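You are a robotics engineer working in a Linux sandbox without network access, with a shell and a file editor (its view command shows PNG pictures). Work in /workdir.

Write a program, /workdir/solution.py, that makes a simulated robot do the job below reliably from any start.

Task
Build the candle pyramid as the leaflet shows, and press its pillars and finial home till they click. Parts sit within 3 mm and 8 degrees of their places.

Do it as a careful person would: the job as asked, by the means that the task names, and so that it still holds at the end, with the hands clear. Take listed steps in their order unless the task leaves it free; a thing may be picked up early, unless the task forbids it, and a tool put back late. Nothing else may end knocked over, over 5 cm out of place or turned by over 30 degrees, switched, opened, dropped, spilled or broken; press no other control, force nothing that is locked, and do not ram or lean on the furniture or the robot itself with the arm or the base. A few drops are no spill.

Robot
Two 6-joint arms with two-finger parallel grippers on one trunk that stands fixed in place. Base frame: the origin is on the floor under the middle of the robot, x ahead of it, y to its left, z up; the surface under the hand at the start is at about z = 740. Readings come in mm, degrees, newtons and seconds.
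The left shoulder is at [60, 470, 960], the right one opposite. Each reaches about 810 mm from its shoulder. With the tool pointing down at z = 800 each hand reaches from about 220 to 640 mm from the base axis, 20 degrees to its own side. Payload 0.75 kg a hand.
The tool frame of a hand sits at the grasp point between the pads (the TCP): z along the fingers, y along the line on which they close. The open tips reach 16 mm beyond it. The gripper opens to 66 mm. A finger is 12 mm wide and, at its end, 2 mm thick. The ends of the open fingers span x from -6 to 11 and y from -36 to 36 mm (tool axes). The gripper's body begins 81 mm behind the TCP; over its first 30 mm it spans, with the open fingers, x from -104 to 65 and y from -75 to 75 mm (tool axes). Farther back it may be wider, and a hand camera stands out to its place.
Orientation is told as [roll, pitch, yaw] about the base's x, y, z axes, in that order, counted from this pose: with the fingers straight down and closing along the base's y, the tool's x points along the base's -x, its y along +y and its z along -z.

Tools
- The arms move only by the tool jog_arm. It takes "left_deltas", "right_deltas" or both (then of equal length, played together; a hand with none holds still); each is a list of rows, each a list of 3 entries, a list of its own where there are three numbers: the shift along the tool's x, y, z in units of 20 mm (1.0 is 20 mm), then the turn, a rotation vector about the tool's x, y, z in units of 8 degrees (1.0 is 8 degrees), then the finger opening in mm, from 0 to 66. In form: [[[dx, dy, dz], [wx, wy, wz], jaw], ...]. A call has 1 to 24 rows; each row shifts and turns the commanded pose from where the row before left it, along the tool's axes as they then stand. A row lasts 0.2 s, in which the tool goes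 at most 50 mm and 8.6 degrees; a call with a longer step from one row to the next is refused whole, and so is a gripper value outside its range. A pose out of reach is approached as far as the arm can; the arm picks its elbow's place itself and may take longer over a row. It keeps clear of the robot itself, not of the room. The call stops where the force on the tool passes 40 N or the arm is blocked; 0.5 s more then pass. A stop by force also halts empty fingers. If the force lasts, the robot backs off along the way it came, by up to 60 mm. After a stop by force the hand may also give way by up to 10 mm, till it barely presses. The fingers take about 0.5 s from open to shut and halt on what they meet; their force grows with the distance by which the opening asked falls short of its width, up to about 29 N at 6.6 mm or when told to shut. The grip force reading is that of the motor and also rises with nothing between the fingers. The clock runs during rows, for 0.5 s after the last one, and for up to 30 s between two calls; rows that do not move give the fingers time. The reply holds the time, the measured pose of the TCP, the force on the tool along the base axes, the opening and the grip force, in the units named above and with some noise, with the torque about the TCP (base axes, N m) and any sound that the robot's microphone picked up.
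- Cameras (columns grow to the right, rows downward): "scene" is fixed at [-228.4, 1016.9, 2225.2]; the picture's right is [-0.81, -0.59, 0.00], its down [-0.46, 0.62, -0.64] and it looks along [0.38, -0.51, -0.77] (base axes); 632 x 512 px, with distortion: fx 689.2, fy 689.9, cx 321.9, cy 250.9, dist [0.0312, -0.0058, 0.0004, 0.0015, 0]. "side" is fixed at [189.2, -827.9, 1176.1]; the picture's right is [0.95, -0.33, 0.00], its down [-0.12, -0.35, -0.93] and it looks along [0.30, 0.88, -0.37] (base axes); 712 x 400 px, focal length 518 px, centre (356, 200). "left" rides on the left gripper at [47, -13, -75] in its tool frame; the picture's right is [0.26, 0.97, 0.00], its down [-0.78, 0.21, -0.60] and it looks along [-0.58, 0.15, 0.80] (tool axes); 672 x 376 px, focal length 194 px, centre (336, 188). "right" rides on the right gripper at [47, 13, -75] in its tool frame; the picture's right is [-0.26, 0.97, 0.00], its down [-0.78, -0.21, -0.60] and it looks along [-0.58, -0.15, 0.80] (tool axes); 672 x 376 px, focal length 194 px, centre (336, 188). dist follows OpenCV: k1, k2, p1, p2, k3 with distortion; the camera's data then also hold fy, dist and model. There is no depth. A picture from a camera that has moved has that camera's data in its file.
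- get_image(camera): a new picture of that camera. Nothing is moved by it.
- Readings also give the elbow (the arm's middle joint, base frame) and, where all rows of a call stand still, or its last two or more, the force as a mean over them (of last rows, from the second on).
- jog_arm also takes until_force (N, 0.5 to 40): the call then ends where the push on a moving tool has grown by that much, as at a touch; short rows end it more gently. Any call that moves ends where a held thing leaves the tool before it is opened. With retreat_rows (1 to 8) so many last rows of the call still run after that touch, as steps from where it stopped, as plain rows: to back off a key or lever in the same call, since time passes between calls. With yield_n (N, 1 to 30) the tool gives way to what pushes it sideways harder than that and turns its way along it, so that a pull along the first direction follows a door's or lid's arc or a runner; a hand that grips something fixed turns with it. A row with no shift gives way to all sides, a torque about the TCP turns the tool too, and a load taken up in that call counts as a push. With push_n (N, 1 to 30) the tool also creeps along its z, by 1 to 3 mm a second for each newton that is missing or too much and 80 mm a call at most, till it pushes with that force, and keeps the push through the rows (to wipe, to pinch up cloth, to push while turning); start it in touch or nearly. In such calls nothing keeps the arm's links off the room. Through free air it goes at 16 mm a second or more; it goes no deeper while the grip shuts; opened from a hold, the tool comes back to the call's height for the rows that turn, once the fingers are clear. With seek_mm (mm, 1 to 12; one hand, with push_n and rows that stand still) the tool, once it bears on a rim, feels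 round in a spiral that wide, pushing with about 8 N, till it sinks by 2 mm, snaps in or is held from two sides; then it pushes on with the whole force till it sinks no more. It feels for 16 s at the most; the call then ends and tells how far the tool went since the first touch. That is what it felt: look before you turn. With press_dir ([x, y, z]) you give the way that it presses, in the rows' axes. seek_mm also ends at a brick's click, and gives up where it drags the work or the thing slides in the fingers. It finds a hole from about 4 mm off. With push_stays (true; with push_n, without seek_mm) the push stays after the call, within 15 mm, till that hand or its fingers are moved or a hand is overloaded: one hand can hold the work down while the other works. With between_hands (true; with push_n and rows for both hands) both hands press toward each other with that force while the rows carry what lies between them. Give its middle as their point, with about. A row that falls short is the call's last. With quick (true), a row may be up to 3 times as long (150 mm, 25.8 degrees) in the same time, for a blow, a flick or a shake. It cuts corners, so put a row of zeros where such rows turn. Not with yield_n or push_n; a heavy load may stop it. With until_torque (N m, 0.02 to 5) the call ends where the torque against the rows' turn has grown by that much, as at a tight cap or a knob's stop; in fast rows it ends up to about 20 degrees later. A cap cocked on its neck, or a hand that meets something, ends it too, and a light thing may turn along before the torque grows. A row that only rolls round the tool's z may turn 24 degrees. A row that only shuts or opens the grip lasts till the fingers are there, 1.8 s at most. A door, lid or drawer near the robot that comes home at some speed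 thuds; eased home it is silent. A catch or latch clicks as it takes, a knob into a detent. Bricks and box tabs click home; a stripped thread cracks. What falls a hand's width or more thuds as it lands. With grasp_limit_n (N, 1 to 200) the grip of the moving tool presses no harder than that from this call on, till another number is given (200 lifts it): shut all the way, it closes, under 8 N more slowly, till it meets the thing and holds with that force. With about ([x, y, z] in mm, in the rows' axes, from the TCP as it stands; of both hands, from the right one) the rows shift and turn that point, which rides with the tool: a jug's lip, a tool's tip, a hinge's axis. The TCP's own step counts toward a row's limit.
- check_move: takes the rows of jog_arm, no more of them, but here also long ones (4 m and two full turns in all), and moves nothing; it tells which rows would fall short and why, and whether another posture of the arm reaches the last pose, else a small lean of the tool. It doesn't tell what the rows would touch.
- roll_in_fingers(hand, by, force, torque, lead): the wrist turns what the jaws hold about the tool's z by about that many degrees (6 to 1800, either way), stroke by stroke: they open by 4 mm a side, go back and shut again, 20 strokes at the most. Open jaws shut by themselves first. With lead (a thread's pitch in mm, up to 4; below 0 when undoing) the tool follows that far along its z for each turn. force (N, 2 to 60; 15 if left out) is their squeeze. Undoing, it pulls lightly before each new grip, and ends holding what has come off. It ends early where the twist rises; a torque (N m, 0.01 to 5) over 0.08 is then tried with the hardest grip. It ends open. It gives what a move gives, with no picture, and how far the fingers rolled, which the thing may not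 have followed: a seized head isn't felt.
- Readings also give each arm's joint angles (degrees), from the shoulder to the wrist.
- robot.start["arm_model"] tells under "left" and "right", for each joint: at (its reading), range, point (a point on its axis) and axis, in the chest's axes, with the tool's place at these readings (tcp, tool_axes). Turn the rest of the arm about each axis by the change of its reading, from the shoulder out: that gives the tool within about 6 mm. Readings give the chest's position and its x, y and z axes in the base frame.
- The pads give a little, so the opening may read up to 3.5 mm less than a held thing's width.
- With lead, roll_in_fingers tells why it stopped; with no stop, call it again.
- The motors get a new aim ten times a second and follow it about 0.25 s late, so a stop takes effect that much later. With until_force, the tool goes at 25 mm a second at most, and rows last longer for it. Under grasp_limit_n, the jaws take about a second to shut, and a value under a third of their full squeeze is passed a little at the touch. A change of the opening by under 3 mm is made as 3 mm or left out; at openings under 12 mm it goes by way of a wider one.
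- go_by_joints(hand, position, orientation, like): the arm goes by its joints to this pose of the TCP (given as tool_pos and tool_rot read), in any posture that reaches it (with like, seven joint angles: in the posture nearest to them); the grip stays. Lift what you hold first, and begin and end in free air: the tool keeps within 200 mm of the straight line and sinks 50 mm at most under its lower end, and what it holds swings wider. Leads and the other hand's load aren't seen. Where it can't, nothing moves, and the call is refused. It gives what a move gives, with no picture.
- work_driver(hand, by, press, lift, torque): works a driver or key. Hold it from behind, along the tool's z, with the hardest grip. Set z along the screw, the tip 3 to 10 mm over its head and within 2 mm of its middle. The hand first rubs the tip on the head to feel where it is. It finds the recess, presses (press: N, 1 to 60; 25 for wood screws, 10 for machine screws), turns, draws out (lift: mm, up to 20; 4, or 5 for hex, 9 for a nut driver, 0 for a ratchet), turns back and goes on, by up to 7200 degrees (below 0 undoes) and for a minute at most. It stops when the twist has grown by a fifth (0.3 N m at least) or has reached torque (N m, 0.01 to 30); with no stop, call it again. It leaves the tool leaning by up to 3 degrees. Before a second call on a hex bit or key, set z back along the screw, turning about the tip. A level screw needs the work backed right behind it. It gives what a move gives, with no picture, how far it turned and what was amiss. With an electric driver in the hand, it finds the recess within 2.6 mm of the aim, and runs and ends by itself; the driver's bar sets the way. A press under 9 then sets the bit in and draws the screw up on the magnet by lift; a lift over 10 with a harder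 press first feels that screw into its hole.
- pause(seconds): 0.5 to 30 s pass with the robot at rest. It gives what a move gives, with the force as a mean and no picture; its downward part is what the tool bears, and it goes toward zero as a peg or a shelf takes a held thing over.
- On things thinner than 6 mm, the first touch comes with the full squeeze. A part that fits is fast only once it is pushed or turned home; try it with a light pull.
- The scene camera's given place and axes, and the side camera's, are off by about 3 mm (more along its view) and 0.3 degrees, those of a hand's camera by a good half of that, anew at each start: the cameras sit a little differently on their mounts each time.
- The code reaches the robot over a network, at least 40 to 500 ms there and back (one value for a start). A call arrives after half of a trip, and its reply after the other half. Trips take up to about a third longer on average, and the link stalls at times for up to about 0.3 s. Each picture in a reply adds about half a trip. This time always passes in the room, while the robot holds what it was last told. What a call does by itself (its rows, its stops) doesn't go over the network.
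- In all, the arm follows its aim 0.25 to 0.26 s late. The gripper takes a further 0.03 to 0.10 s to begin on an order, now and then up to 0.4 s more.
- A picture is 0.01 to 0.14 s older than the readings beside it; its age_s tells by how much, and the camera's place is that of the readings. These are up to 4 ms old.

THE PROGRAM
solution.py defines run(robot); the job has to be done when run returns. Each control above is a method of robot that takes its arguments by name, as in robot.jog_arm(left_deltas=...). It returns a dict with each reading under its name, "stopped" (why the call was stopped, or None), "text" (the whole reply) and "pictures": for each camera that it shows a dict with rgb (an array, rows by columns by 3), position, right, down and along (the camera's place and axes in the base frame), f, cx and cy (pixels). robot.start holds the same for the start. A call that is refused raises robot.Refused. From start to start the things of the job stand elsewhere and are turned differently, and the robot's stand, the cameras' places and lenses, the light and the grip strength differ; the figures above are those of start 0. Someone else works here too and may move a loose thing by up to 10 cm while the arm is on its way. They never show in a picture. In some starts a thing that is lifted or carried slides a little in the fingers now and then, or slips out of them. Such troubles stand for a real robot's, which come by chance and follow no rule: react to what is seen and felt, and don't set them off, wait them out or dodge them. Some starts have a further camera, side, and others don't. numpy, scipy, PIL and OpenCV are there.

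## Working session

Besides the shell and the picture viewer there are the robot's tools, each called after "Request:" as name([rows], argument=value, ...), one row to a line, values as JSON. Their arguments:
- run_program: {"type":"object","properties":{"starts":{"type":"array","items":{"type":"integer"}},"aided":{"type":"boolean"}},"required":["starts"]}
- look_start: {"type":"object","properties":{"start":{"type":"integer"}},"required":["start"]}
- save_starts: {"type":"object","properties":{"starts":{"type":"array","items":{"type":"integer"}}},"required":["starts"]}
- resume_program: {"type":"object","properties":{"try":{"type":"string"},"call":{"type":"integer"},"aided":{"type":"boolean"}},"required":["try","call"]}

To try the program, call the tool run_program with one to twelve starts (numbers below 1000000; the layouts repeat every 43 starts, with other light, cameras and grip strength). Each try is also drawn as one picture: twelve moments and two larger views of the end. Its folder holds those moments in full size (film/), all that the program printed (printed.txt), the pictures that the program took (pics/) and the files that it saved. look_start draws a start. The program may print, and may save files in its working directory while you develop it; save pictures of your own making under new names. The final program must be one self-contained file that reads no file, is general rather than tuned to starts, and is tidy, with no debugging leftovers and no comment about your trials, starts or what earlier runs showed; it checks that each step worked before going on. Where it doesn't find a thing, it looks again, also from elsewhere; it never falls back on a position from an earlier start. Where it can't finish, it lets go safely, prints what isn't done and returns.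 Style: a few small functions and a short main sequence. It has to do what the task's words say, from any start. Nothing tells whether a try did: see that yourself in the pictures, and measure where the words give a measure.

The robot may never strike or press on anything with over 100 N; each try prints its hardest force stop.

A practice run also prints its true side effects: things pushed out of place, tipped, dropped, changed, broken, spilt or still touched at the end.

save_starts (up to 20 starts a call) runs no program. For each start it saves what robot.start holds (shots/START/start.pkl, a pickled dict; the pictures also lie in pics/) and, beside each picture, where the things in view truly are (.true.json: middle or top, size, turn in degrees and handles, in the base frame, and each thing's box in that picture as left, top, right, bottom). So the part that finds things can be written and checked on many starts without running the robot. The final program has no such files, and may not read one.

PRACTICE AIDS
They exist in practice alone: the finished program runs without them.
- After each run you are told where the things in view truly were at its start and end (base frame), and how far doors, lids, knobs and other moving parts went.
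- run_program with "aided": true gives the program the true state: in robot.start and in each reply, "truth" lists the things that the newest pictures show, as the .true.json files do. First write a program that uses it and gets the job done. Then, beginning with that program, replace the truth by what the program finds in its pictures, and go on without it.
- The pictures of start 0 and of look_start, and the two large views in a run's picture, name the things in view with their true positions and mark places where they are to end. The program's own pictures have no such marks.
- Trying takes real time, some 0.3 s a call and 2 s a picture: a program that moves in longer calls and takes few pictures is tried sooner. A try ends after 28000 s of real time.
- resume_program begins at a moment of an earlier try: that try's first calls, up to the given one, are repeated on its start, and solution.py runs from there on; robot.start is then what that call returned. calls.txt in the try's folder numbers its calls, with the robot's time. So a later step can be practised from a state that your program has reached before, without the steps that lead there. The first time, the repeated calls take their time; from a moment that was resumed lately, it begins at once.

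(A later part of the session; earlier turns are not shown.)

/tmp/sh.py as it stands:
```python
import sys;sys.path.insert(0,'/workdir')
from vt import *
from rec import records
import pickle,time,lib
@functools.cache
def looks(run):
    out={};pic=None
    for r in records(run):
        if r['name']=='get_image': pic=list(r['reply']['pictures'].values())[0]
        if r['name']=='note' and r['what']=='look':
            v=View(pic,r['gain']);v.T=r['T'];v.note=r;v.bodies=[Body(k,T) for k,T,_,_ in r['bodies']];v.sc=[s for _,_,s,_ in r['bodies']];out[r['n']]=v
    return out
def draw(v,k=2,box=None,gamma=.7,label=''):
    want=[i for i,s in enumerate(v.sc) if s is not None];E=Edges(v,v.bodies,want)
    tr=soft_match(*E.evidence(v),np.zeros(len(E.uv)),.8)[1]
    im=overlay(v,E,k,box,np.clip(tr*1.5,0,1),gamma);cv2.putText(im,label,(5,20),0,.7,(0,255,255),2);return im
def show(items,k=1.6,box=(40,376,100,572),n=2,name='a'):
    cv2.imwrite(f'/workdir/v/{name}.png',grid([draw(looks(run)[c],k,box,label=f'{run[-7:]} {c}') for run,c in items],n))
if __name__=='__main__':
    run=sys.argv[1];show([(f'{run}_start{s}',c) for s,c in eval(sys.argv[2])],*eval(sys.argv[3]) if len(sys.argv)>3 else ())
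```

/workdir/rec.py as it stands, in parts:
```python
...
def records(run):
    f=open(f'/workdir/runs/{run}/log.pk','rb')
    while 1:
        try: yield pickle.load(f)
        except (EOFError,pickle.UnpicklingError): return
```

```bash
cd /workdir; ls runs/012_start15/film; sed -n 30,40p runs/012_start15/calls.txt | cut -c1-200; cat > /tmp/t24.py <<'E'
from sh import *
run='012_start15'
for r in records(run):
    if r.get('n') in (32,33,34,35,36) and r['name']=='jog_arm':
        print(r['n'],r['reply']['text'])
        for row in r['args']['left_deltas']: print(np.round(np.array(row[0])*20,1),np.round(np.array(row[1])*8,1),row[2])
E
cd /tmp; python3 t24.py; grep -v "None stops\|moved?" /workdir/runs/012_start15/out.txt | sed -n '/STEP spindle/,$p' | cut -c1-200
```

```text
00_0s.png
01_24s.png
02_58s.png
03_86s.png
04_112s.png
05_145s.png
06_182s.png
07_235s.png
08_300s.png
09_354s.png
10_441s.png
11_522s.png
30 56.7 s jog_arm
31 58.2 s jog_arm
32 59.9 s jog_arm
33 60.4 s get_image
34 64.4 s jog_arm
35 66.3 s jog_arm
36 68.2 s jog_arm
37 68.7 s get_image
38 79.9 s jog_arm
39 81.7 s jog_arm
40 84.1 s jog_arm
32 t: 59.9
left_tool_pos: [561.9, 32.9, 770.9]
left_tool_rot: [-1.0, -30.3, -44.9]
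left_contact_force: [5.8, -5.2, -8.5]
left_moment: [-0.1, -0.12, 0.03]
left_width: 21.6
left_grasp_force: 32.2
left_joint angles: [40.0, 59.6, 0.0, 53.3, 5.6, 37.1, -8.7]
left_elbow: [280.9, 284.0, 1060.0]
right_tool_pos: [314.8, -549.6, 945.1]
right_tool_rot: [-0.3, -49.9, 65.1]
right_contact_force: [0.8, -0.4, -1.7]
right_moment: [-0.01, 0.02, 0.0]
right_width: 66.0
right_grasp_force: 0.0
right_joint angles: [-48.9, -1.0, 0.0, 129.6, 45.2, 80.7, -133.8]
right_elbow: [96.0, -511.1, 1261.0]
left joints allow a turn about the tool's z of: [160.0, -180.0]
chest position: [0.1, 0.1, 960.0]
chest axes: [[1.0, 0.0, -0.0001], [0.0, 1.0, 0.0], [0.0001, 0.0, 1.0]]
[-4.4  0.6 -4.7] [-0.  -0.3 -0.1] 0.0
[-8.6  1.1 -9.6] [-0.1 -0.6 -0.1] 0.0
[ -6.9  -0.1 -10.9] [ 0. -0.  0.] 0.0
[-3.4 -0.1 -5.5] [ 0. -0.  0.] 0.0
34 t: 64.4
left_tool_pos: [455.5, 47.2, 776.8]
left_tool_rot: [-4.3, -24.6, -79.8]
left_contact_force: [-3.8, 4.2, 2.4]
left_moment: [0.01, -0.19, 0.03]
left_width: 20.2
left_grasp_force: 31.7
left_joint angles: [40.6, 48.6, 0.0, 72.6, 26.8, 45.2, -57.0]
left_elbow: [260.9, 298.0, 1113.9]
right_tool_pos: [314.9, -549.8, 945.0]
right_tool_rot: [-0.4, -49.9, 65.3]
right_contact_force: [0.6, -0.5, 0.3]
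right_moment: [0.03, 0.08, 0.05]
right_width: 66.0
right_grasp_force: 0.0
right_joint angles: [-49.0, -1.0, 0.0, 129.6, 45.2, 80.7, -133.9]
right_elbow: [96.0, -511.1, 1261.0]
left joints allow a turn about the tool's z of: [120.0, -230.0]
chest position: [-0.1, 0.1, 960.0]
chest axes: [[1.0, 0.0, 0.0001], [0.0, 1.0, 0.0], [-0.0001, 0.0, 1.0]]
stops so far: 1
stopped in row 8 (left hand): the arm was blocked; the commanded pose is now the measured one
[16.8 -3.6 11.8] [0.7 2.4 0.2] 0.0
[  6.1 -17.1 -17.5] [3.5 1.8 6.5] 0.0
[  5.1 -19.2 -17.1] [3.8 1.1 6.4] 0.0
[  3.5 -21.1 -16.6] [4.  0.4 6.4] 0.0
[  1.5 -22.7 -15.8] [ 4.  -0.2  6.4] 0.0
[ -0.9 -24.  -14.9] [ 3.9 -0.9  6.4] 0.0
[ -3.5 -24.8 -13.8] [ 3.7 -1.6  6.4] 0.0
[  8.2 -13.5   8.2] [ 2.6 -0.2  2.8] 0.0
[23.   1.9 38.2] [ 0.  -0.2 -0. ] 0.0
[12.9  0.3 18.3] [-0.1  0.1 -0.1] 0.0
35 t: 66.3
left_tool_pos: [462.1, 50.9, 798.4]
left_tool_rot: [-3.8, -24.4, -79.0]
left_contact_force: [0.6, -0.9, -6.8]
left_moment: [-0.11, -0.08, 0.07]
left_width: 20.2
left_grasp_force: 32.0
left_joint angles: [40.1, 46.4, 0.0, 72.1, 25.0, 47.2, -54.6]
left_elbow: [258.0, 304.0, 1123.8]
right_tool_pos: [314.9, -549.7, 944.9]
right_tool_rot: [-0.4, -49.9, 65.3]
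right_contact_force: [0.1, -0.6, 0.5]
right_moment: [0.08, 0.01, 0.07]
right_width: 66.0
right_grasp_force: 0.0
right_joint angles: [-49.0, -1.0, 0.0, 129.6, 45.2, 80.6, -133.9]
right_elbow: [96.0, -511.1, 1261.0]
left joints allow a turn about the tool's z of: [120.0, -230.0]
chest position: [0.1, 0.1, 960.0]
chest axes: [[1.0, 0.0, -0.0001], [0.0, 1.0, 0.0], [0.0001, 0.0, 1.0]]
stops so far: 1
[-4.1  1.5 -4.8] [-0.4 -0.5  0.2] 0.0
[-8.1  2.9 -9.6] [-0.8 -1.   0.4] 0.0
[ -6.6   0.9 -10.7] [-0.4 -0.4  0.2] 0.0
[ -5.8  -0.3 -11.2] [-0.1 -0.1  0.1] 0.0
[-2.6 -0.4 -5.9] [-0.  0.  0.] 0.0
36 t: 68.2
left_tool_pos: [412.9, 30.3, 796.8]
left_tool_rot: [-1.5, -32.4, -93.2]
left_contact_force: [-0.7, -0.2, -2.0]
left_moment: [0.1, 0.1, -0.09]
left_width: 20.1
left_grasp_force: 31.7
left_joint angles: [42.5, 43.1, 0.0, 82.1, 40.3, 41.7, -78.9]
left_elbow: [243.0, 302.1, 1137.8]
right_tool_pos: [314.9, -549.7, 944.9]
right_tool_rot: [-0.4, -49.9, 65.3]
right_contact_force: [0.6, -0.8, 1.0]
right_moment: [0.02, 0.05, 0.05]
right_width: 66.0
right_grasp_force: 0.1
right_joint angles: [-49.0, -1.0, 0.0, 129.6, 45.2, 80.6, -133.9]
right_elbow: [96.0, -511.1, 1261.0]
left joints allow a turn about the tool's z of: [90.0, -250.0]
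chest position: [0.0, 0.1, 960.0]
chest axes: [[1.0, 0.0, -0.0001], [0.0, 1.0, 0.0], [0.0001, 0.0, 1.0]]
stops so far: 1
[ 4.1 -2.   3.4] [ 0.2 -0.3  0.4] 0.0
[ -9.  -23.6  -5.4] [ 2.3 -2.8  5.1] 0.0
[-10.6 -23.3  -5.2] [ 1.9 -3.   5.2] 0.0
[15.  -6.6 20.9] [1.4 0.3 0.3] 0.0
[10.1  0.5 15.6] [-0. -0. -0.] 0.0
[168 295 1678] STEP spindle 1
[168 295 1679] PLAN spindle right 1.21 [ -0.   0. 130.] [ 0.47  0.06 -0.88] [ 3. 29. 85.  5. 37. -9.]
[171 303 1714]   near spindle (137, 0.5039062188592153) [ 14.38  -0.1  -30.41  -0.08   0.02   0.03]
[173 305 1724]   near spindle (154, 0.5750460298434359) [  5.06   0.13 -13.07  -0.08  -0.05  -0.08]
[174 308 1733]   close [ 1.53  0.18 -0.74  0.02  0.02 -0.11]
[175 309 1741]   width 6.4 7.4
[177 311 1753]   held (161, 0.5261005793208536) [-0.78 -0.16 -0.3   0.01  1.12 -0.17] 6.4 None
[177 311 1753]   carry 0 [54. 32. 75.  2. 41. -1.]
[179 316 1779]    doubted ('base', 110, 0.2)
[179 316 1779]   held (162, 0.519134286195502) [ 0.18  0.04 -0.08 -0.06  0.33  0.05] 6.4 (0, 0.0)
[179 316 1779] TROUBLE spindle 1 the base isn't where it was
[183 327 1834] STEP spindle 1
[183 327 1834]   carry 0 [56. 32. 75. -5. 41. 11.]
[186 335 1888]    doubted ('base', 117, 0.27)
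[186 335 1888]   held (159, 0.5289403367217025) [-0.22  0.43  0.21 -0.35 -0.17  0.21] 6.5 (0, 0.0)
[186 335 1888] TROUBLE spindle 1 the base isn't where it was
[190 346 1940] STEP spindle 1
[190 346 1940]   carry 0 [54. 32. 75.  4. 40. -6.]
[193 354 1984]    doubted ('base', 106, 0.2)
[193 354 1984]   held (163, 0.5304864430414742) [-0.1   0.2   0.12 -0.1  -0.08  0.25] 6.5 (0, 0.0)
[193 354 1984] TROUBLE spindle 1 the base isn't where it was
[197 364 2034] STEP spindle 1
[197 364 2034]   carry 0 [55. 32. 75. -2. 41.  4.]
[200 373 2070]   held (160, 0.5271240758782382) [ 0.17  0.07 -0.06 -0.06  0.19  0.05] 6.5 (0, 0.0)
[202 375 2081]   held (162, 0.5208100706381321) [-0.2   0.03  0.1   0.04 -0.2   0.11] 6.5 (8, 0.8587678729164614)
[202 375 2081]   hover [-2.25 -2.58  4.5 ] [-0.17  0.18 -0.09]
[204 377 2096]   held (160, 0.5118590200040519) [ 0.14  0.01 -0.12  0.05  0.14  0.09] 6.5 (9, 0.7330717674393645)
[204 377 2096]   hover [-1.72 -3.34  1.92] [-0.47  0.21 -0.25]
[205 380 2108]   hover [-1.29  0.54  2.34] [ 0.16  0.5  -0.09]
[206 382 2117]   hover [ 0.28 -0.93  1.44] [ 0.12  0.1  -0.19]
[207 383 2126]   hover [-0.37 -1.16  1.14] [-0.01  0.1   0.06]
[208 384 2135]   hover [ 1.44 -1.07  1.81] [ 0.18 -0.15  0.01]
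[209 386 2143]   hover [-1.21 -0.97  1.28] [-0.37 -0.08 -0.17]
[210 387 2153]   peck (0, 0) [-0.5   1.19 -7.5 ] [1.9 1.3 2.2]
[212 389 2173]   held (137, 0.5181655392582206) [-0.01  0.01 -0.   -0.01  0.01 -0.05] 6.5 (181, 0.7380060151065914)
[212 389 2173]   hover [-1.6   1.1   6.38] [-0.14  0.27  0.48]
[214 392 2191]   held (140, 0.49070765080211376) [ 0.3   0.09 -0.17 -0.06  0.35  0.03] 6.5 (184, 0.7078314011271599)
[214 392 2191]   hover [-1.8   0.88  2.59] [-0.29  0.47  0.33]
[215 395 2200]   hover [-1.27  0.63  1.69] [-0.26  0.31  0.16]
[216 396 2207]   hover [-1.11  0.47  2.17] [-0.23  0.19  0.21]
[217 397 2215]   hover [-0.92  0.45  2.04] [-0.15  0.13  0.22]
[218 399 2224]   hover [-0.34  0.78  0.1 ] [0.01 0.   0.23]
[219 401 2234]   peck (0, 0) [-0.74 -0.16 -7.29] [0.6 0.  2.3]
[220 402 2247]   down [ 0.21  1.75  1.32  0.13 -0.18  0.24] [-2.4 -4.3 12. ]
[221 402 2253]   held (125, 0.4586617885358451) [ 0.32 -0.24 -0.2   0.22  0.33 -0.07] 6.5 (234, 0.7179673105501484)
[224 407 2291]   left (123, 0.5131084218310296) True
[224 407 2291] SITS spindle [-0.01 -0.09  2.17  1.02]
[224 407 2291] STEP hub 1
[224 407 2291] PLAN hub left 0.94 [ 0. -0. 11.] [ 0.04  0.13 -0.99] [-35.  32. 104.   4.  39. -20.]
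[227 416 2330]    doubted ('turntable', 43, 0.05)
[227 416 2330]   near hub (365, 0.7303236322657216) [  0.92   2.46 -33.49   0.01   0.34   0.04]
[229 419 2343]   near hub (401, 0.719639088999833) [  1.78   1.62 -15.06   0.04   0.22   0.15]
[231 423 2356]   close [2.93 0.92 0.06 0.13 0.1  0.15]
[232 425 2368]   width 51.9 54.2
[234 427 2383]    doubted ('turntable', 37, 0.03)
[234 427 2383]   held (428, 0.6542230030842727) [ 0.03  0.19 -0.15  0.25 -0.23 -0.39] 51.9 None
[234 427 2383]   carry 0 [-52.  44.  49.   1.  81.  -8.]
[236 431 2408]    doubted ('base', 360, 0.21)
[236 431 2408]   held (424, 0.6078199885962371) [-0.13  0.06  0.33 -0.07  0.04 -0.02] 51.9 (0, 0.0)
[236 431 2408] TROUBLE hub 1 the base isn't where it was
[239 437 2436] STEP hub 1
[239 437 2436]   carry 0 [-51.  44.  50.   0.  81.  -2.]
[241 441 2451]    doubted ('base', 378, 0.21)
[241 441 2451]   held (427, 0.6066037375796816) [-0.03  0.03  0.13 -0.07 -0.01 -0.02] 51.9 (0, 0.0)
[241 441 2451] TROUBLE hub 1 the base isn't where it was
[244 446 2469] STEP hub 1
[244 446 2469]   carry 0 [-51.  43.  50.  -0.  80.  -0.]
[246 450 2481]    doubted ('base', 362, 0.2)
[246 450 2481]   held (425, 0.6187716836699562) [-0.02  0.01  0.1   0.01 -0.12  0.  ] 51.8 (11, 0.7385951455793136)
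[246 450 2482] TROUBLE hub 1 the base isn't where it was
[249 456 2498] STEP hub 1
[249 456 2498]   carry 0 [-52.  43.  50.   1.  80.  -8.]
[251 460 2510]    doubted ('base', 360, 0.2)
[251 460 2510]   held (422, 0.4879695847557349) [ 0.24  0.04  0.38  0.15 -0.06 -0.46] 51.7 (0, 0.0)
[251 460 2510] TROUBLE hub 1 the base isn't where it was
[254 466 2527] STEP hub 1
[254 466 2527]   carry 0 [-51.  44.  49.  -0.  81.  -2.]
[256 470 2538]    doubted ('base', 359, 0.19)
[256 470 2538]   held (430, 0.5967816480120487) [ 0.18 -0.01  0.11 -0.16 -0.63 -0.32] 51.7 (0, 0.0)
[256 470 2539] TROUBLE hub 1 the base isn't where it was
[259 475 2555] STEP hub 1
[259 475 2555]   carry 0 [-51.  44.  48.  -1.  82.   1.]
[261 479 2567]    doubted ('base', 369, 0.2)
[261 479 2567]   held (430, 0.6145235418881311) [ 0.05  0.    0.07 -0.08 -0.24 -0.14] 51.7 (0, 0.0)
[261 479 2568] TROUBLE hub 1 the base isn't where it was
[264 484 2584] STEP hub 1
[264 484 2584]   carry 0 [-51.  45.  47.  -0.  83.  -5.]
[266 488 2597]    doubted ('base', 364, 0.18)
[266 488 2597]   held (432, 0.6271789710922796) [ 0.03  0.01  0.07 -0.07 -0.09 -0.06] 51.7 (0, 0.0)
[266 488 2597] TROUBLE hub 1 the base isn't where it was
[269 494 2615] STEP hub 1
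[269 494 2615]   carry 0 [-51.  45.  47.  -0.  83.  -4.]
[271 498 2627]    doubted ('base', 368, 0.18)
[271 498 2627]   held (429, 0.6338872103784169) [ 0.    0.01  0.08 -0.05 -0.07 -0.02] 51.7 (0, 0.0)
[271 498 2627] TROUBLE hub 1 the base isn't where it was
[274 504 2644] STEP hub 1
[275 506 2650]   carry 9 [-34.  32. 104.  -1.  39.  -2.]
[277 509 2661]   held (434, 0.6743604120140759) [ 0.1  -0.   -0.2   0.04 -0.09 -0.01] 51.7 None
[282 518 2689]   left (359, 0.7288296923226344) True
```

View /workdir/runs/012_start15/film.png

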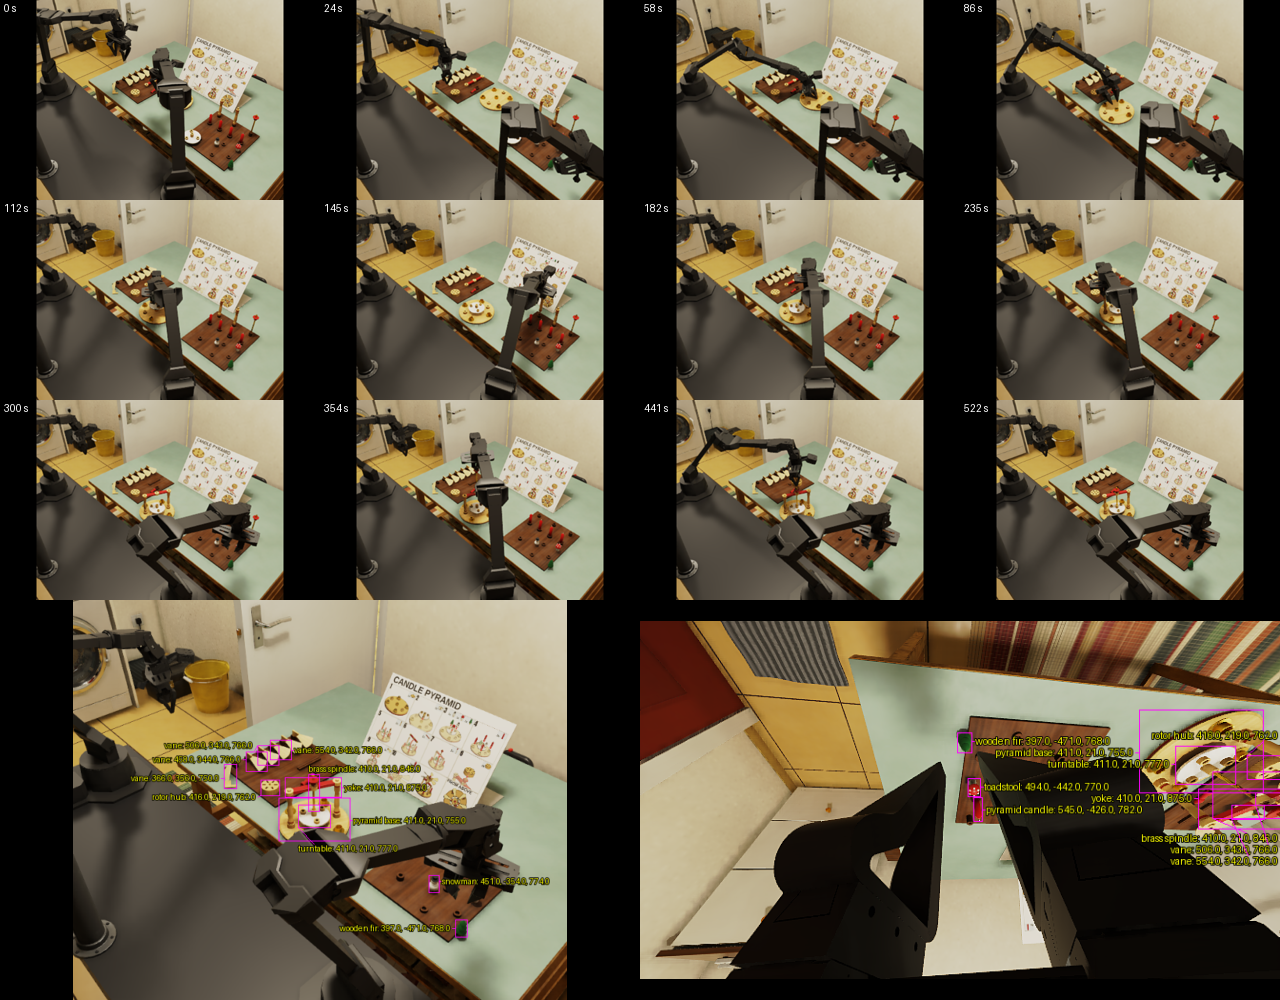

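```bash
cd /workdir; f(){ grep -v "None stops so far: [0-9]*$\|moved?\|  held\|  hover\|  near\|doubted" runs/012_start$1/out.txt | sed -n "/$2/,\$p" | cut -c1-200; }; f 3 "STEP hub" | tail -60; echo; f 29 "STEP vane" | head -70
```

```text
[298 451 2346] STEP hub 1
[298 451 2346] PLAN hub left 1.08 [ 0.  0. 11.] [-0.  0. -1.] [-24.  22. 124.  -1.  35.   7.]
[304 462 2374]   close [ 0.06 -0.47 -0.52 -0.02 -0.01  0.04]
[305 464 2380]   width 52.2 54.2
[307 465 2386]   carry 0 [-56.  40.  56.  -0.  85.  -4.]
[315 477 2423]   peck (0, 0) [-1.45  1.78 -2.43] [ 2.2 -1.9 13.6]
[321 483 2445]   peck (0, 0) [-0.48 -0.16 -6.52] [ 0.3 -1.5  1.8]
[322 485 2450]   down [ 0.28 -1.2  -1.1  -0.29 -0.34  0.48] [ 1.7 -3.7 10.7]
[326 489 2469]   left (303, 0.714114378904174) True
[326 489 2469] SITS hub [ 0.5   0.57 -0.83  0.99]
[326 489 2469] STEP vane 1
[326 489 2469] PLAN vane left 2.5 [ 8. -0. 12.] [-0.21  0.3  -0.93] [-17.  47.  80. -39.  37. -51.]
[331 499 2492]   close [-0.4   1.09 -0.65  0.05  0.08  0.09]
[332 500 2495]   width 3.9 5
[334 502 2502]   carry 0 [-64.  33.  66.  11.  78. 100.]
[345 522 2570]   peck (0, 0) [5.14 4.63 0.77] [-0.7 -3.7 14.8]
[355 534 2631]   peck (0, 0) [1.37 2.99 2.96] [-1.7 -2.4 14.6]
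[361 542 2673]   peck (1, 0) [1.23 2.46 2.31] [ 0.8 -2.5 12. ]
[370 554 2750]   peck (-1, 0) [-1.99 -0.18  2.57] [ 3.6 -7.8  8.3]
[371 555 2756]   astray [ 0.    0.69 -2.06  0.06  1.23  0.09]
[373 557 2772]   astray [ 0.09 -1.62  3.4  -0.15 -1.85 -0.23]
[374 557 2774] Traceback (most recent call last):
  File "solution.py", line 16, in run
    try: lib.run(R)
         ~~~~~~~^^^
  File "/workdir/src/p9_skills.py", line 495, in run
    undone = build(shop) or mend(shop) if find_things(shop) else "finding all the parts"
             ~~~~~^^^^^^
  File "/workdir/src/p9_skills.py", line 439, in build
    action(shop, subject)
    ~~~~~~^^^^^^^^^^^^^^^
  File "/workdir/src/p9_skills.py", line 349, in fit_part
    put_in(shop, arm)
    ~~~~~~^^^^^^^^^^^
  File "/workdir/src/p9_skills.py", line 328, in put_in
    thread(shop, arm, target, place, mouth)
    ~~~~~~^^^^^^^^^^^^^^^^^^^^^^^^^^^^^^^^^
  File "/workdir/src/p9_skills.py", line 116, in thread
                                ~~~~~~~~~~~~^^^^^^^^^^^^^^^^^
  File "/workdir/src/p1_geo.py", line 49, in step_between
    spin = Rotation.from_matrix(B[:3, :3] @ A[:3, :3].T).as_rotvec(degrees=True)
           ~~~~~~~~~~~~~~~~~~~~^^^^^^^^^^^^^^^^^^^^^^^^^
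  File "scipy/spatial/transform/_rotation.pyx", line 1159, in scipy.spatial.transform._rotation.Rotation.from_matrix
    u, s, vh = gufunc(a, signature=signature)
               ~~~~~~^^^^^^^^^^^^^^^^^^^^^^^^
    raise LinAlgError("SVD did not converge")
numpy.linalg.LinAlgError: SVD did not converge


[255 338 1898] STEP vane 1
[255 338 1899] PLAN vane left 5.63 [ 8.  0. 12.] [-0.21  0.3  -0.93] [ -0.  38. 104.  28.  67. -75.]
[260 347 1936]   close [ 0.56  0.95  0.96 -0.26  0.15 -0.2 ]
[261 348 1941]   width 5.2 5
[263 350 1950]   carry 1 [-48.  27.  74.  -3.  67.  -0.]
[270 362 2016]   peck (0, 0) [-1.21  1.33  0.11] [-3.1  3.  15.3]
[279 372 2087]   peck (0, 0) [-0.11 -0.36 -7.5 ] [-0.3  0.2  0.7]
[280 374 2100]   down [ 1.03 -0.97 -0.87 -0.23 -0.42  0.17] [-0.2  0.   5.8]
[284 377 2130]   left (184, 0.528046177181764) True
[284 377 2130] SITS vane [-1.07 -0.29 -0.58  1.74]
[284 377 2130] STEP vane 2
[284 377 2132] PLAN vane left 1.79 [16.  0. 12.] [-0.21  0.15 -0.97] [ -1.  53.  59.  12.  62. -94.]
[290 390 2171]   close [-0.36  2.75  1.43 -0.46 -0.17 -0.19]
[291 392 2179]   width 6.1 5
[293 393 2196]   carry 0 [-42.  34.  63. -14.  79.  64.]
[296 402 2280] TROUBLE vane 2 the base isn't where it was
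[303 413 2385] STEP vane 2
[303 413 2385]   carry 4 [-47.  33.  66.   1.  68. 117.]
[306 421 2438] TROUBLE vane 2 the base isn't where it was
[313 434 2522] STEP vane 2
[313 434 2522]   carry 2 [-36.  33.  80. -60.  60. -86.]
[322 446 2601]   peck (0, 0) [1.98 1.71 2.29] [0.3 2.3 9. ]
[327 451 2637]   peck (0, 0) [1.91 1.03 2.01] [0.3 0.9 8.7]
[333 458 2682]   peck (1, 0) [2.7  1.51 1.88] [0.1 2.3 8.1]
[339 465 2745]   peck (-1, 0) [0.55 2.06 2.22] [ 0.   2.7 10.3]
[344 470 2785]   peck (0, 1) [2.3  2.55 1.96] [ 1.4  0.7 10.9]
[351 478 2840]   peck (0, -1) [1.41 0.34 2.12] [0.2 1.2 8.3]
[359 486 2908]   peck (2, 0) [3.46 0.22 1.97] [1.1 2.  8.9]
[365 493 2959]   peck (-2, 0) [-0.27  2.    2.23] [0.5 2.  9.2]
[365 493 2959] TROUBLE vane 2 it doesn't go in
[366 494 2969] STEP vane 2
[366 494 2969]   carry 2 [-35.  33.  79. -60.  62. -82.]
[377 505 3068]   peck (0, 0) [1.32 1.27 2.12] [-0.7  2.   9.6]
[383 511 3123]   peck (0, 0) [1.42 1.13 1.8 ] [-0.2  1.2  8.4]
[389 518 3174]   peck (1, 0) [1.99 1.42 1.94] [ 0.8 -0.6  8.8]
[395 524 3219]   peck (-1, 0) [-0.08  2.44  2.21] [0.  2.2 9.3]
[402 532 3287]   peck (0, 1) [2.22 2.07 2.06] [-0.8  2.4  8.5]
[409 539 3347]   peck (0, -1) [0.76 0.73 2.27] [-0.1  3.1 10. ]
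[414 544 3395]   peck (2, 0) [3.45 1.09 2.03] [0.  0.7 8.1]
[420 550 3453]   peck (-2, 0) [-1.08  2.53  1.97] [0.4 2.4 8.8]
[420 550 3453] TROUBLE vane 2 it doesn't go in
[421 552 3466] STEP vane 2
[421 552 3466]   carry 2 [-35.  33.  80. -61.  62. -81.]
[428 558 3530]   peck (0, 0) [1.63 1.18 2.17] [0.6 1.8 9.3]
[433 564 3573]   peck (0, 0) [1.74 1.41 1.88] [-0.5  1.   8. ]
[437 567 3598] TROUBLE vane 2 the base isn't where it was
[445 583 3741] STEP vane 2
[445 583 3741]   carry 2 [-35.  33.  80. -61.  61. -81.]
[452 593 3825]   peck (0, 0) [1.26 2.23 2.12] [-0.9  1.   8.2]
[461 602 3905]   peck (0, 0) [1.54 1.53 2.15] [-0.4  1.5  9.5]
[466 608 3954]   peck (1, 0) [2.61 1.46 1.49] [-0.3  1.   9.6]
[472 614 4017]   peck (-1, 0) [0.41 2.6  1.88] [0.6 0.7 7.8]
[476 618 4055] TROUBLE vane 2 the base isn't where it was
[484 634 4214] STEP vane 2
[484 634 4215]   carry 2 [-35.  33.  80. -62.  61. -80.]
[493 646 4324]   peck (0, 0) [1.34 1.65 2.23] [-0.3  2.3  7.4]
[498 651 4374]   peck (0, 0) [1.74 1.68 1.7 ] [0.8 1.2 9.3]
[504 657 4439]   peck (1, 0) [2.32 1.62 1.87] [0.8 1.3 9.6]
[510 663 4501]   peck (-1, 0) [0.49 1.77 2.09] [1.2 0.6 8.9]
[517 671 4570]   peck (0, 1) [1.74 3.29 1.92] [1.8 1.2 7.4]
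[522 676 4617]   peck (0, -1) [1.54 0.54 1.87] [-0.3  0.6  8.4]
[529 683 4689]   peck (2, 0) [3.66 1.46 1.7 ] [0.  0.8 8. ]
[535 689 4738]   peck (-2, 0) [0.28 2.44 1.88] [-0.1  2.7  7.8]
[535 689 4738] TROUBLE vane 2 it doesn't go in
[536 691 4748] STEP vane 2
[536 691 4748]   carry 2 [-35.  33.  79. -60.  62. -82.]
[543 698 4809]   peck (0, 0) [2.16 1.39 1.92] [-0.4  1.5  8.6]
[549 704 4854]   peck (0, 0) [1.57 1.34 1.96] [-0.2  0.4  8.8]
[555 711 4909]   peck (1, 0) [2.46 1.16 2.1 ] [0.  2.1 8.7]
[561 717 4959]   peck (-1, 0) [0.24 2.12 2.01] [-0.7  2.5  9. ]
```

```bash
cd /workdir; f(){ grep -v "None stops so far: [0-9]*$" runs/012_start$1/out.txt | sed -n "/$2/,\$p" | cut -c1-200; }; f 3 "STEP vane 1" | head -90; cd /tmp;  python3 sh.py 012 "[(3,336),(3,340),(3,347),(3,357),(3,363),(3,374)]" "(2.2,(120,376,190,480),2)" 2>&1 | tail -3
```

```text
[326 489 2469] STEP vane 1
[326 489 2469] PLAN vane left 2.5 [ 8. -0. 12.] [-0.21  0.3  -0.93] [-17.  47.  80. -39.  37. -51.]
[328 494 2483]    doubted ('finial', 40, 0.12)
[328 494 2483]   near vane (174, 0.6166485207677275) [  7.48 -17.54 -29.9   -0.16  -0.16  -0.53]
[330 497 2488]   near vane (190, 0.627388159700177) [  5.14  -6.07 -13.75  -0.4   -0.04   0.  ]
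[331 499 2492]   close [-0.4   1.09 -0.65  0.05  0.08  0.09]
[332 500 2495]   width 3.9 5
[334 502 2502]   held (66, 0.43932214631218164) [ 0.6  -0.31 -1.16  1.14 -0.69  0.72] 3.9 None
[334 502 2502]   carry 0 [-64.  33.  66.  11.  78. 100.]
[337 511 2529] moved? vane (67, 0.37846639278029465) 0.38 -> 0.41 [ 0.51 -0.01 -1.45  0.11  0.88 -0.03]
[337 511 2529]   held (67, 0.37846639278029465) [ 0.18  0.04 -0.52  0.28  0.31 -0.05] 3.9 (209, 0.5100266258290409)
[337 511 2529] moved? base (505, 0.36731559949016157) 0.45 -> 0.46 [ 0.08 -0.16  0.   -0.    0.    0.03]
[337 511 2529] moved? hub (209, 0.5100266258290409) 0.51 -> 0.15 [ -0.07   0.01  -0.09   0.57  -0.11 -31.87]
[339 513 2536] moved? vane (69, 0.38166980379491433) 0.38 -> 0.42 [ 0.1   0.07  1.86  0.21 -1.98  0.32]
[339 513 2536]   held (69, 0.38166980379491433) [ 0.15  0.01 -0.22  0.1   0.07  0.01] 3.9 (235, 0.5467021286800922)
[339 513 2536] moved? base (509, 0.3821141672485337) 0.47 -> 0.48 [ 0.2  -0.03  0.   -0.    0.    0.02]
[339 513 2536] moved? hub (235, 0.5467021286800922) 0.55 -> 0.15 [ -0.47  -0.13  -0.07   0.79  -0.15 -32.87]
[339 513 2536]   hover [1.33 0.51 7.72] [-0.13  0.27 -0.01]
[341 516 2545] moved? vane (68, 0.40855053975851185) 0.41 -> 0.41 [ 0.07  0.13  1.85 -0.13 -1.82  0.25]
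[341 516 2545]   held (68, 0.40855053975851185) [ 0.03  0.02 -0.1   0.06  0.1   0.  ] 3.9 (245, 0.48094988127808785)
[341 516 2545] moved? base (502, 0.3750002492399483) 0.43 -> 0.46 [ 0.53  0.07  0.01  0.    0.   -0.28]
[341 516 2545] moved? hub (245, 0.48094988127808785) 0.48 -> 0.15 [ -0.69   0.23  -0.04   0.8   -0.38 -33.14]
[341 516 2545]   hover [0.99 0.67 2.86] [ 0.06 -0.12  0.03]
[342 518 2554]   hover [1.06 0.32 2.72] [-0.01 -0.03 -0.12]
[343 519 2559]   hover [0.39 0.96 2.68] [-0.21  0.03 -0.36]
[344 520 2564]   hover [0.08 0.03 2.56] [ 0.02 -0.11  0.18]
[345 522 2570]   peck (0, 0) [5.14 4.63 0.77] [-0.7 -3.7 14.8]
[347 523 2580] moved? vane (69, 0.3535586807329118) 0.35 -> 0.41 [ 0.2  -0.36  2.55  1.87 -2.83  0.97]
[347 523 2580]   held (69, 0.3535586807329118) [ 0.02  0.01 -0.06  0.03  0.04  0.  ] 3.9 (224, 0.39788534953347704)
[347 523 2580] moved? base (505, 0.3695787576578449) 0.44 -> 0.44 [ 0.06  0.04  0.   -0.    0.    0.1 ]
[347 523 2580] moved? hub (224, 0.39788534953347704) 0.4 -> 0.17 [ -0.58  -0.17  -0.06   0.92  -0.15 -35.25]
[347 523 2580] moved? hub (224, 0.39788534953347704) 0.4 -> 0.56 [-0.64  0.88 -0.01  1.37  1.13  3.57]
[347 523 2580]   hover [-0.57 -2.37  6.56] [-0.59  1.75 -3.74]
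[349 525 2589]    doubted ('hub', 241, 0.07)
[349 525 2589] moved? vane (69, 0.33674910802974833) 0.34 -> 0.33 [ 2.17 -0.39  1.27  1.48 -2.25  1.14]
[349 525 2589]   held (69, 0.33674910802974833) [ 0.01 -0.01 -0.03  0.02  0.08  0.02] 3.9 (241, 0.0727093793729921)
[349 525 2590] moved? base (477, 0.3563768808074388) 0.28 -> 0.38 [-1.12 -1.46  0.01  0.01 -0.    0.64]
[349 525 2590] moved? hub (230, 0.3897758574722662) 0.39 -> 0.16 [  0.5    0.64  -0.16  -0.57   1.64 -34.35]
[349 525 2590] moved? hub (230, 0.3897758574722662) 0.39 -> 0.55 [ 0.49 -0.14  0.11  0.77  0.7  -0.39]
[349 525 2590]   hover [-1.33 -2.54  4.06] [-1.02  1.99 -0.48]
[350 528 2601]   hover [0.82 0.69 3.86] [-0.23  0.06 -0.08]
[351 529 2607]   hover [1.43 1.65 3.3 ] [-0.35 -0.5   0.03]
[352 530 2613]   hover [1.54 0.58 3.54] [-0.14  0.1  -0.06]
[353 531 2618]   hover [0.04 1.24 3.85] [-0.04 -0.18 -0.26]
[354 532 2623]   hover [-0.53 -0.46  3.85] [-0.28 -0.35 -0.15]
[355 534 2631]   peck (0, 0) [1.37 2.99 2.96] [-1.7 -2.4 14.6]
[357 535 2641]    doubted ('hub', 228, 0.08)
[357 535 2641] moved? vane (68, 0.40847329142226374) 0.41 -> 0.44 [ 0.67 -0.5  -1.02  1.59  0.43  0.43]
[357 535 2641]   held (68, 0.40847329142226374) [-0.    0.01  0.03 -0.03  0.04 -0.01] 3.9 (228, 0.07774018086770247)
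[357 535 2641] moved? base (443, 0.30336143665095755) 0.24 -> 0.3 [-1.35  0.55  0.01 -0.   -0.    1.1 ]
[357 535 2641] moved? hub (228, 0.07774018086770247) 0.08 -> 0.18 [  1.4   -2.04  -0.11  -1.9    3.07 -33.17]
[357 535 2641] moved? hub (228, 0.07774018086770247) 0.08 -> 0.52 [-1.01 -2.87  0.25 -1.37 -1.31 12.33]
[357 535 2641]   hover [-0.81 -3.    3.72] [  1.28  -1.18 -12.37]
[359 538 2652]    doubted ('hub', 235, 0.13) ('yoke', 195, 0.26)
[359 538 2652] moved? vane (67, 0.3632236092778885) 0.36 -> 0.35 [ 0.13 -0.02  1.96  0.23 -1.98  0.33]
[359 538 2652]   held (67, 0.3632236092778885) [-0.05  0.02 -0.   -0.04  0.06 -0.04] 3.9 (235, 0.12995012783863572)
[359 538 2652] moved? base (481, 0.34370687565426317) 0.27 -> 0.33 [-0.56 -2.33 -0.    0.   -0.    1.68]
[359 538 2652] moved? hub (235, 0.12995012783863572) 0.13 -> 0.08 [  0.69  -0.18  -0.04   0.01   1.06 -32.92]
[359 538 2652] moved? hub (235, 0.12995012783863572) 0.13 -> 0.55 [ 3.11  0.6  -0.07  0.42  0.03  0.38]
[359 538 2652]   hover [-1.53 -2.78  3.24] [ 0.05  0.46 -0.34]
[360 540 2664]   hover [-0.28  0.02  3.08] [-0.06  0.25  0.32]
[361 542 2673]   peck (1, 0) [1.23 2.46 2.31] [ 0.8 -2.5 12. ]
[363 543 2683]    doubted ('hub', 222, 0.15) ('yoke', 194, 0.26)
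[363 543 2684] moved? vane (70, 0.35756639663720174) 0.36 -> 0.32 [-0.44 -0.25  5.7   2.05 -5.63  1.34]
[363 543 2684]   held (70, 0.35756639663720174) [-0.04  0.03  0.03  0.04  0.03 -0.02] 3.9 (222, 0.14872300360208618)
[363 543 2684] moved? base (475, 0.3643799567150954) 0.29 -> 0.3 [-2.02 -0.82  0.    0.   -0.    2.4 ]
[363 543 2684] moved? turntable (19, 0.3292870797947424) 0.16 -> 0.53 [-0.37 -1.4  -0.22 -1.01  0.79 14.29]
[363 543 2684] moved? hub (208, 0.540673705352395) 0.54 -> 0.14 [  0.02  -0.06  -0.01  -0.3    0.81 -27.92]
[363 543 2684]   hover [-2.04 -4.11  6.01] [  0.05   1.08 -14.37]
[365 546 2698]    doubted ('hub', 215, 0.24) ('yoke', 197, 0.23)
[365 546 2698] moved? vane (68, 0.3360320835930009) 0.34 -> 0.31 [ 0.15 -0.26  5.27  1.89 -5.46  1.1 ]
[365 546 2698]   held (68, 0.3360320835930009) [ 0.03  0.02  0.04 -0.08 -0.01 -0.01] 3.9 (215, 0.23639945851829336)
[365 546 2699] moved? base (451, 0.3376496737699656) 0.29 -> 0.31 [-1.64 -1.47 -0.    0.   -0.    2.95]
[365 546 2699] moved? hub (215, 0.23639945851829336) 0.24 -> 0.24 [  0.29   0.51   0.01  -0.9    1.19 -37.5 ]
[365 546 2699] moved? hub (215, 0.23639945851829336) 0.24 -> 0.53 [ 0.34 -0.41  0.57 -0.24  1.25  7.74]
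[365 546 2699]   hover [-1.57 -3.68  2.82] [-0.78 -0.32 -7.75]
[366 548 2713]   hover [-1.14 -0.49  3.05] [-0.13 -0.12  0.06]
[367 550 2723]   hover [-0.85 -0.01  2.69] [ 0.13  0.06 -0.04]
[368 551 2732]   hover [-0.93 -0.66  2.92] [ 0.21 -0.    0.06]
[369 552 2741]   hover [-0.53  0.11  2.51] [-0.18 -0.19  0.03]
[370 554 2750]   peck (-1, 0) [-1.99 -0.18  2.57] [ 3.6 -7.8  8.3]
[371 555 2756]   astray [ 0.    0.69 -2.06  0.06  1.23  0.09]
[372 555 2758]    doubted ('hub', 221, 0.24) ('pillar', 22, 0.04) ('yoke', 198, 0.23)
[372 555 2758] moved? vane (68, 0.39162226447008314) 0.39 -> 0.38 [ 0.24  0.02 -0.31 -0.08  0.19  0.01]
[372 555 2758]   held (68, 0.39162226447008314) [ 0.06 -0.05  0.05 -0.04  0.04  0.08] 3.9 (221, 0.24210379051625147)
[372 555 2758] moved? base (453, 0.35985060757493315) 0.29 -> 0.28 [-2.24 -1.56  0.    0.   -0.    2.84]
[372 555 2758] moved? hub (221, 0.24210379051625147) 0.24 -> 0.23 [ -0.17   0.08  -0.21  -0.77   0.79 -33.87]
[372 555 2758] moved? hub (221, 0.24210379051625147) 0.24 -> 0.55 [ 0.12  0.59 -0.63  1.54 -1.15 12.72]
[372 555 2758]   hover [-0.24 -4.49  3.72] [  1.47   1.97 -12.9 ]
[373 557 2772]   astray [ 0.09 -1.62  3.4  -0.15 -1.85 -0.23]
    cv2.imwrite(f'/workdir/v/{name}.png',grid([draw(looks(run)[c],k,box,label=f'{run[-7:]} {c}') for run,c in items],n))
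                                                    ~~~~~~~~~~^^^
KeyError: 336
```

```bash
cd /tmp;  python3 sh.py 012 "[(3,334),(3,341),(3,347),(3,357),(3,363),(3,374)]" "(3,(130,350,210,430),2)" 2>&1 | tail -3
```

```text
               ~~~~~~~~~^^^^^^^^^^^^^^^^^^^^^^^^^^^^^^^^^^^^^^^^^^^^^^^^^^^^^^^^^^^^^^^^^^^^^^^^^^^^^^^^^^
cv2.error: OpenCV(4.12.0) /io/opencv/modules/imgproc/src/imgwarp.cpp:1703: error: (-215:Assertion failed) !_map1.empty() in function 'remap'
```

View /workdir/v/a.png

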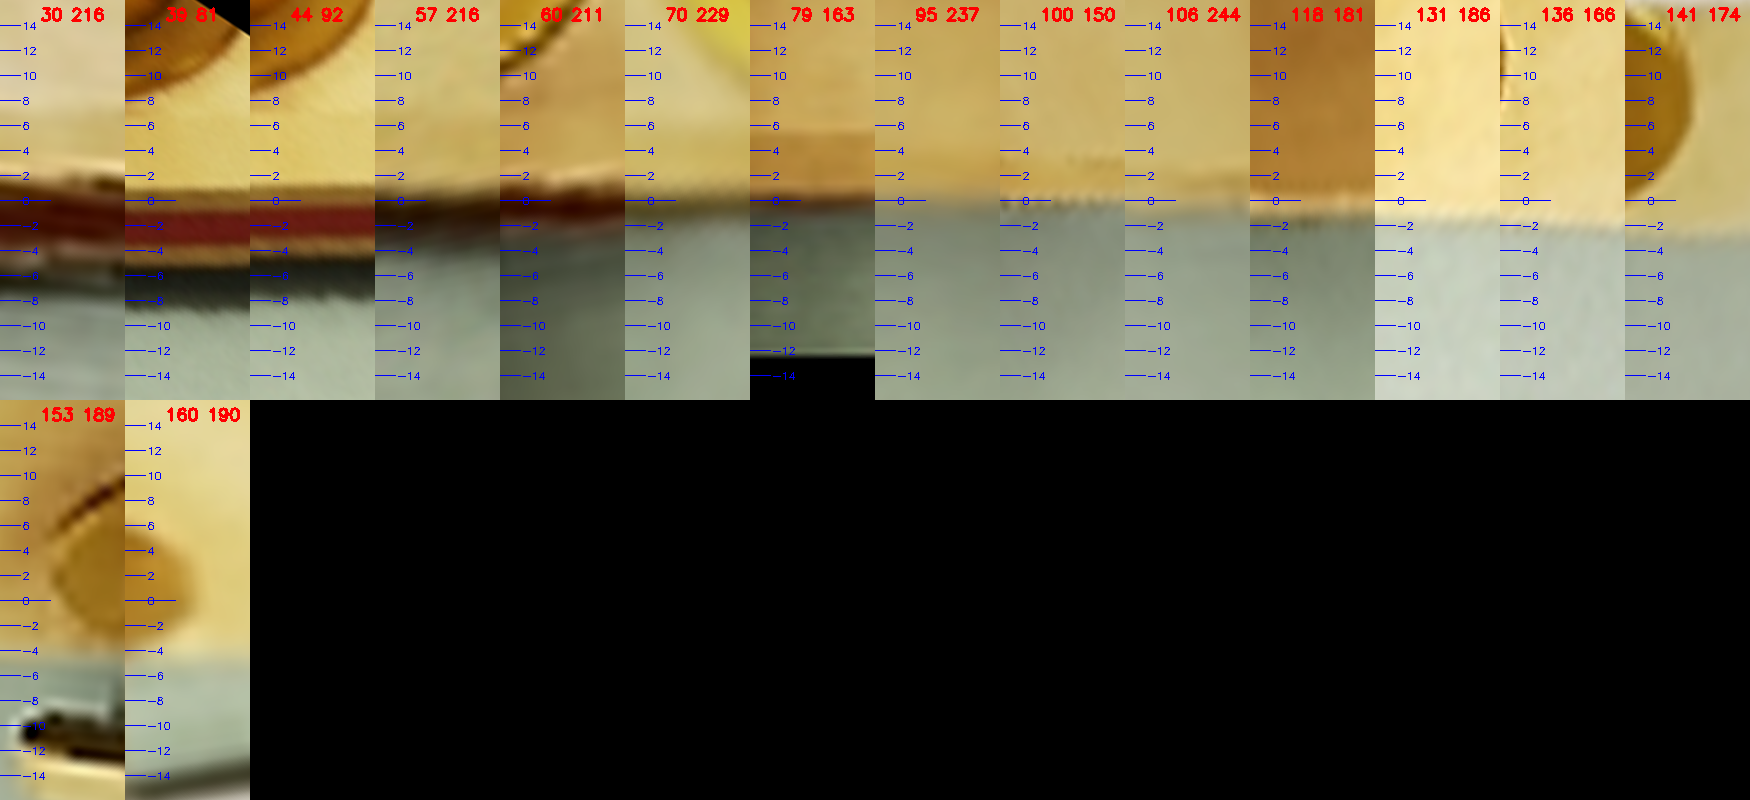

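```bash
cd /tmp;  python3 sh.py 012 "[(3,334),(3,341),(3,347),(3,357),(3,363),(3,372)]" "(2.6,(150,350,190,440),2)" 2>&1 | tail -3
```

```text
(no output)
```

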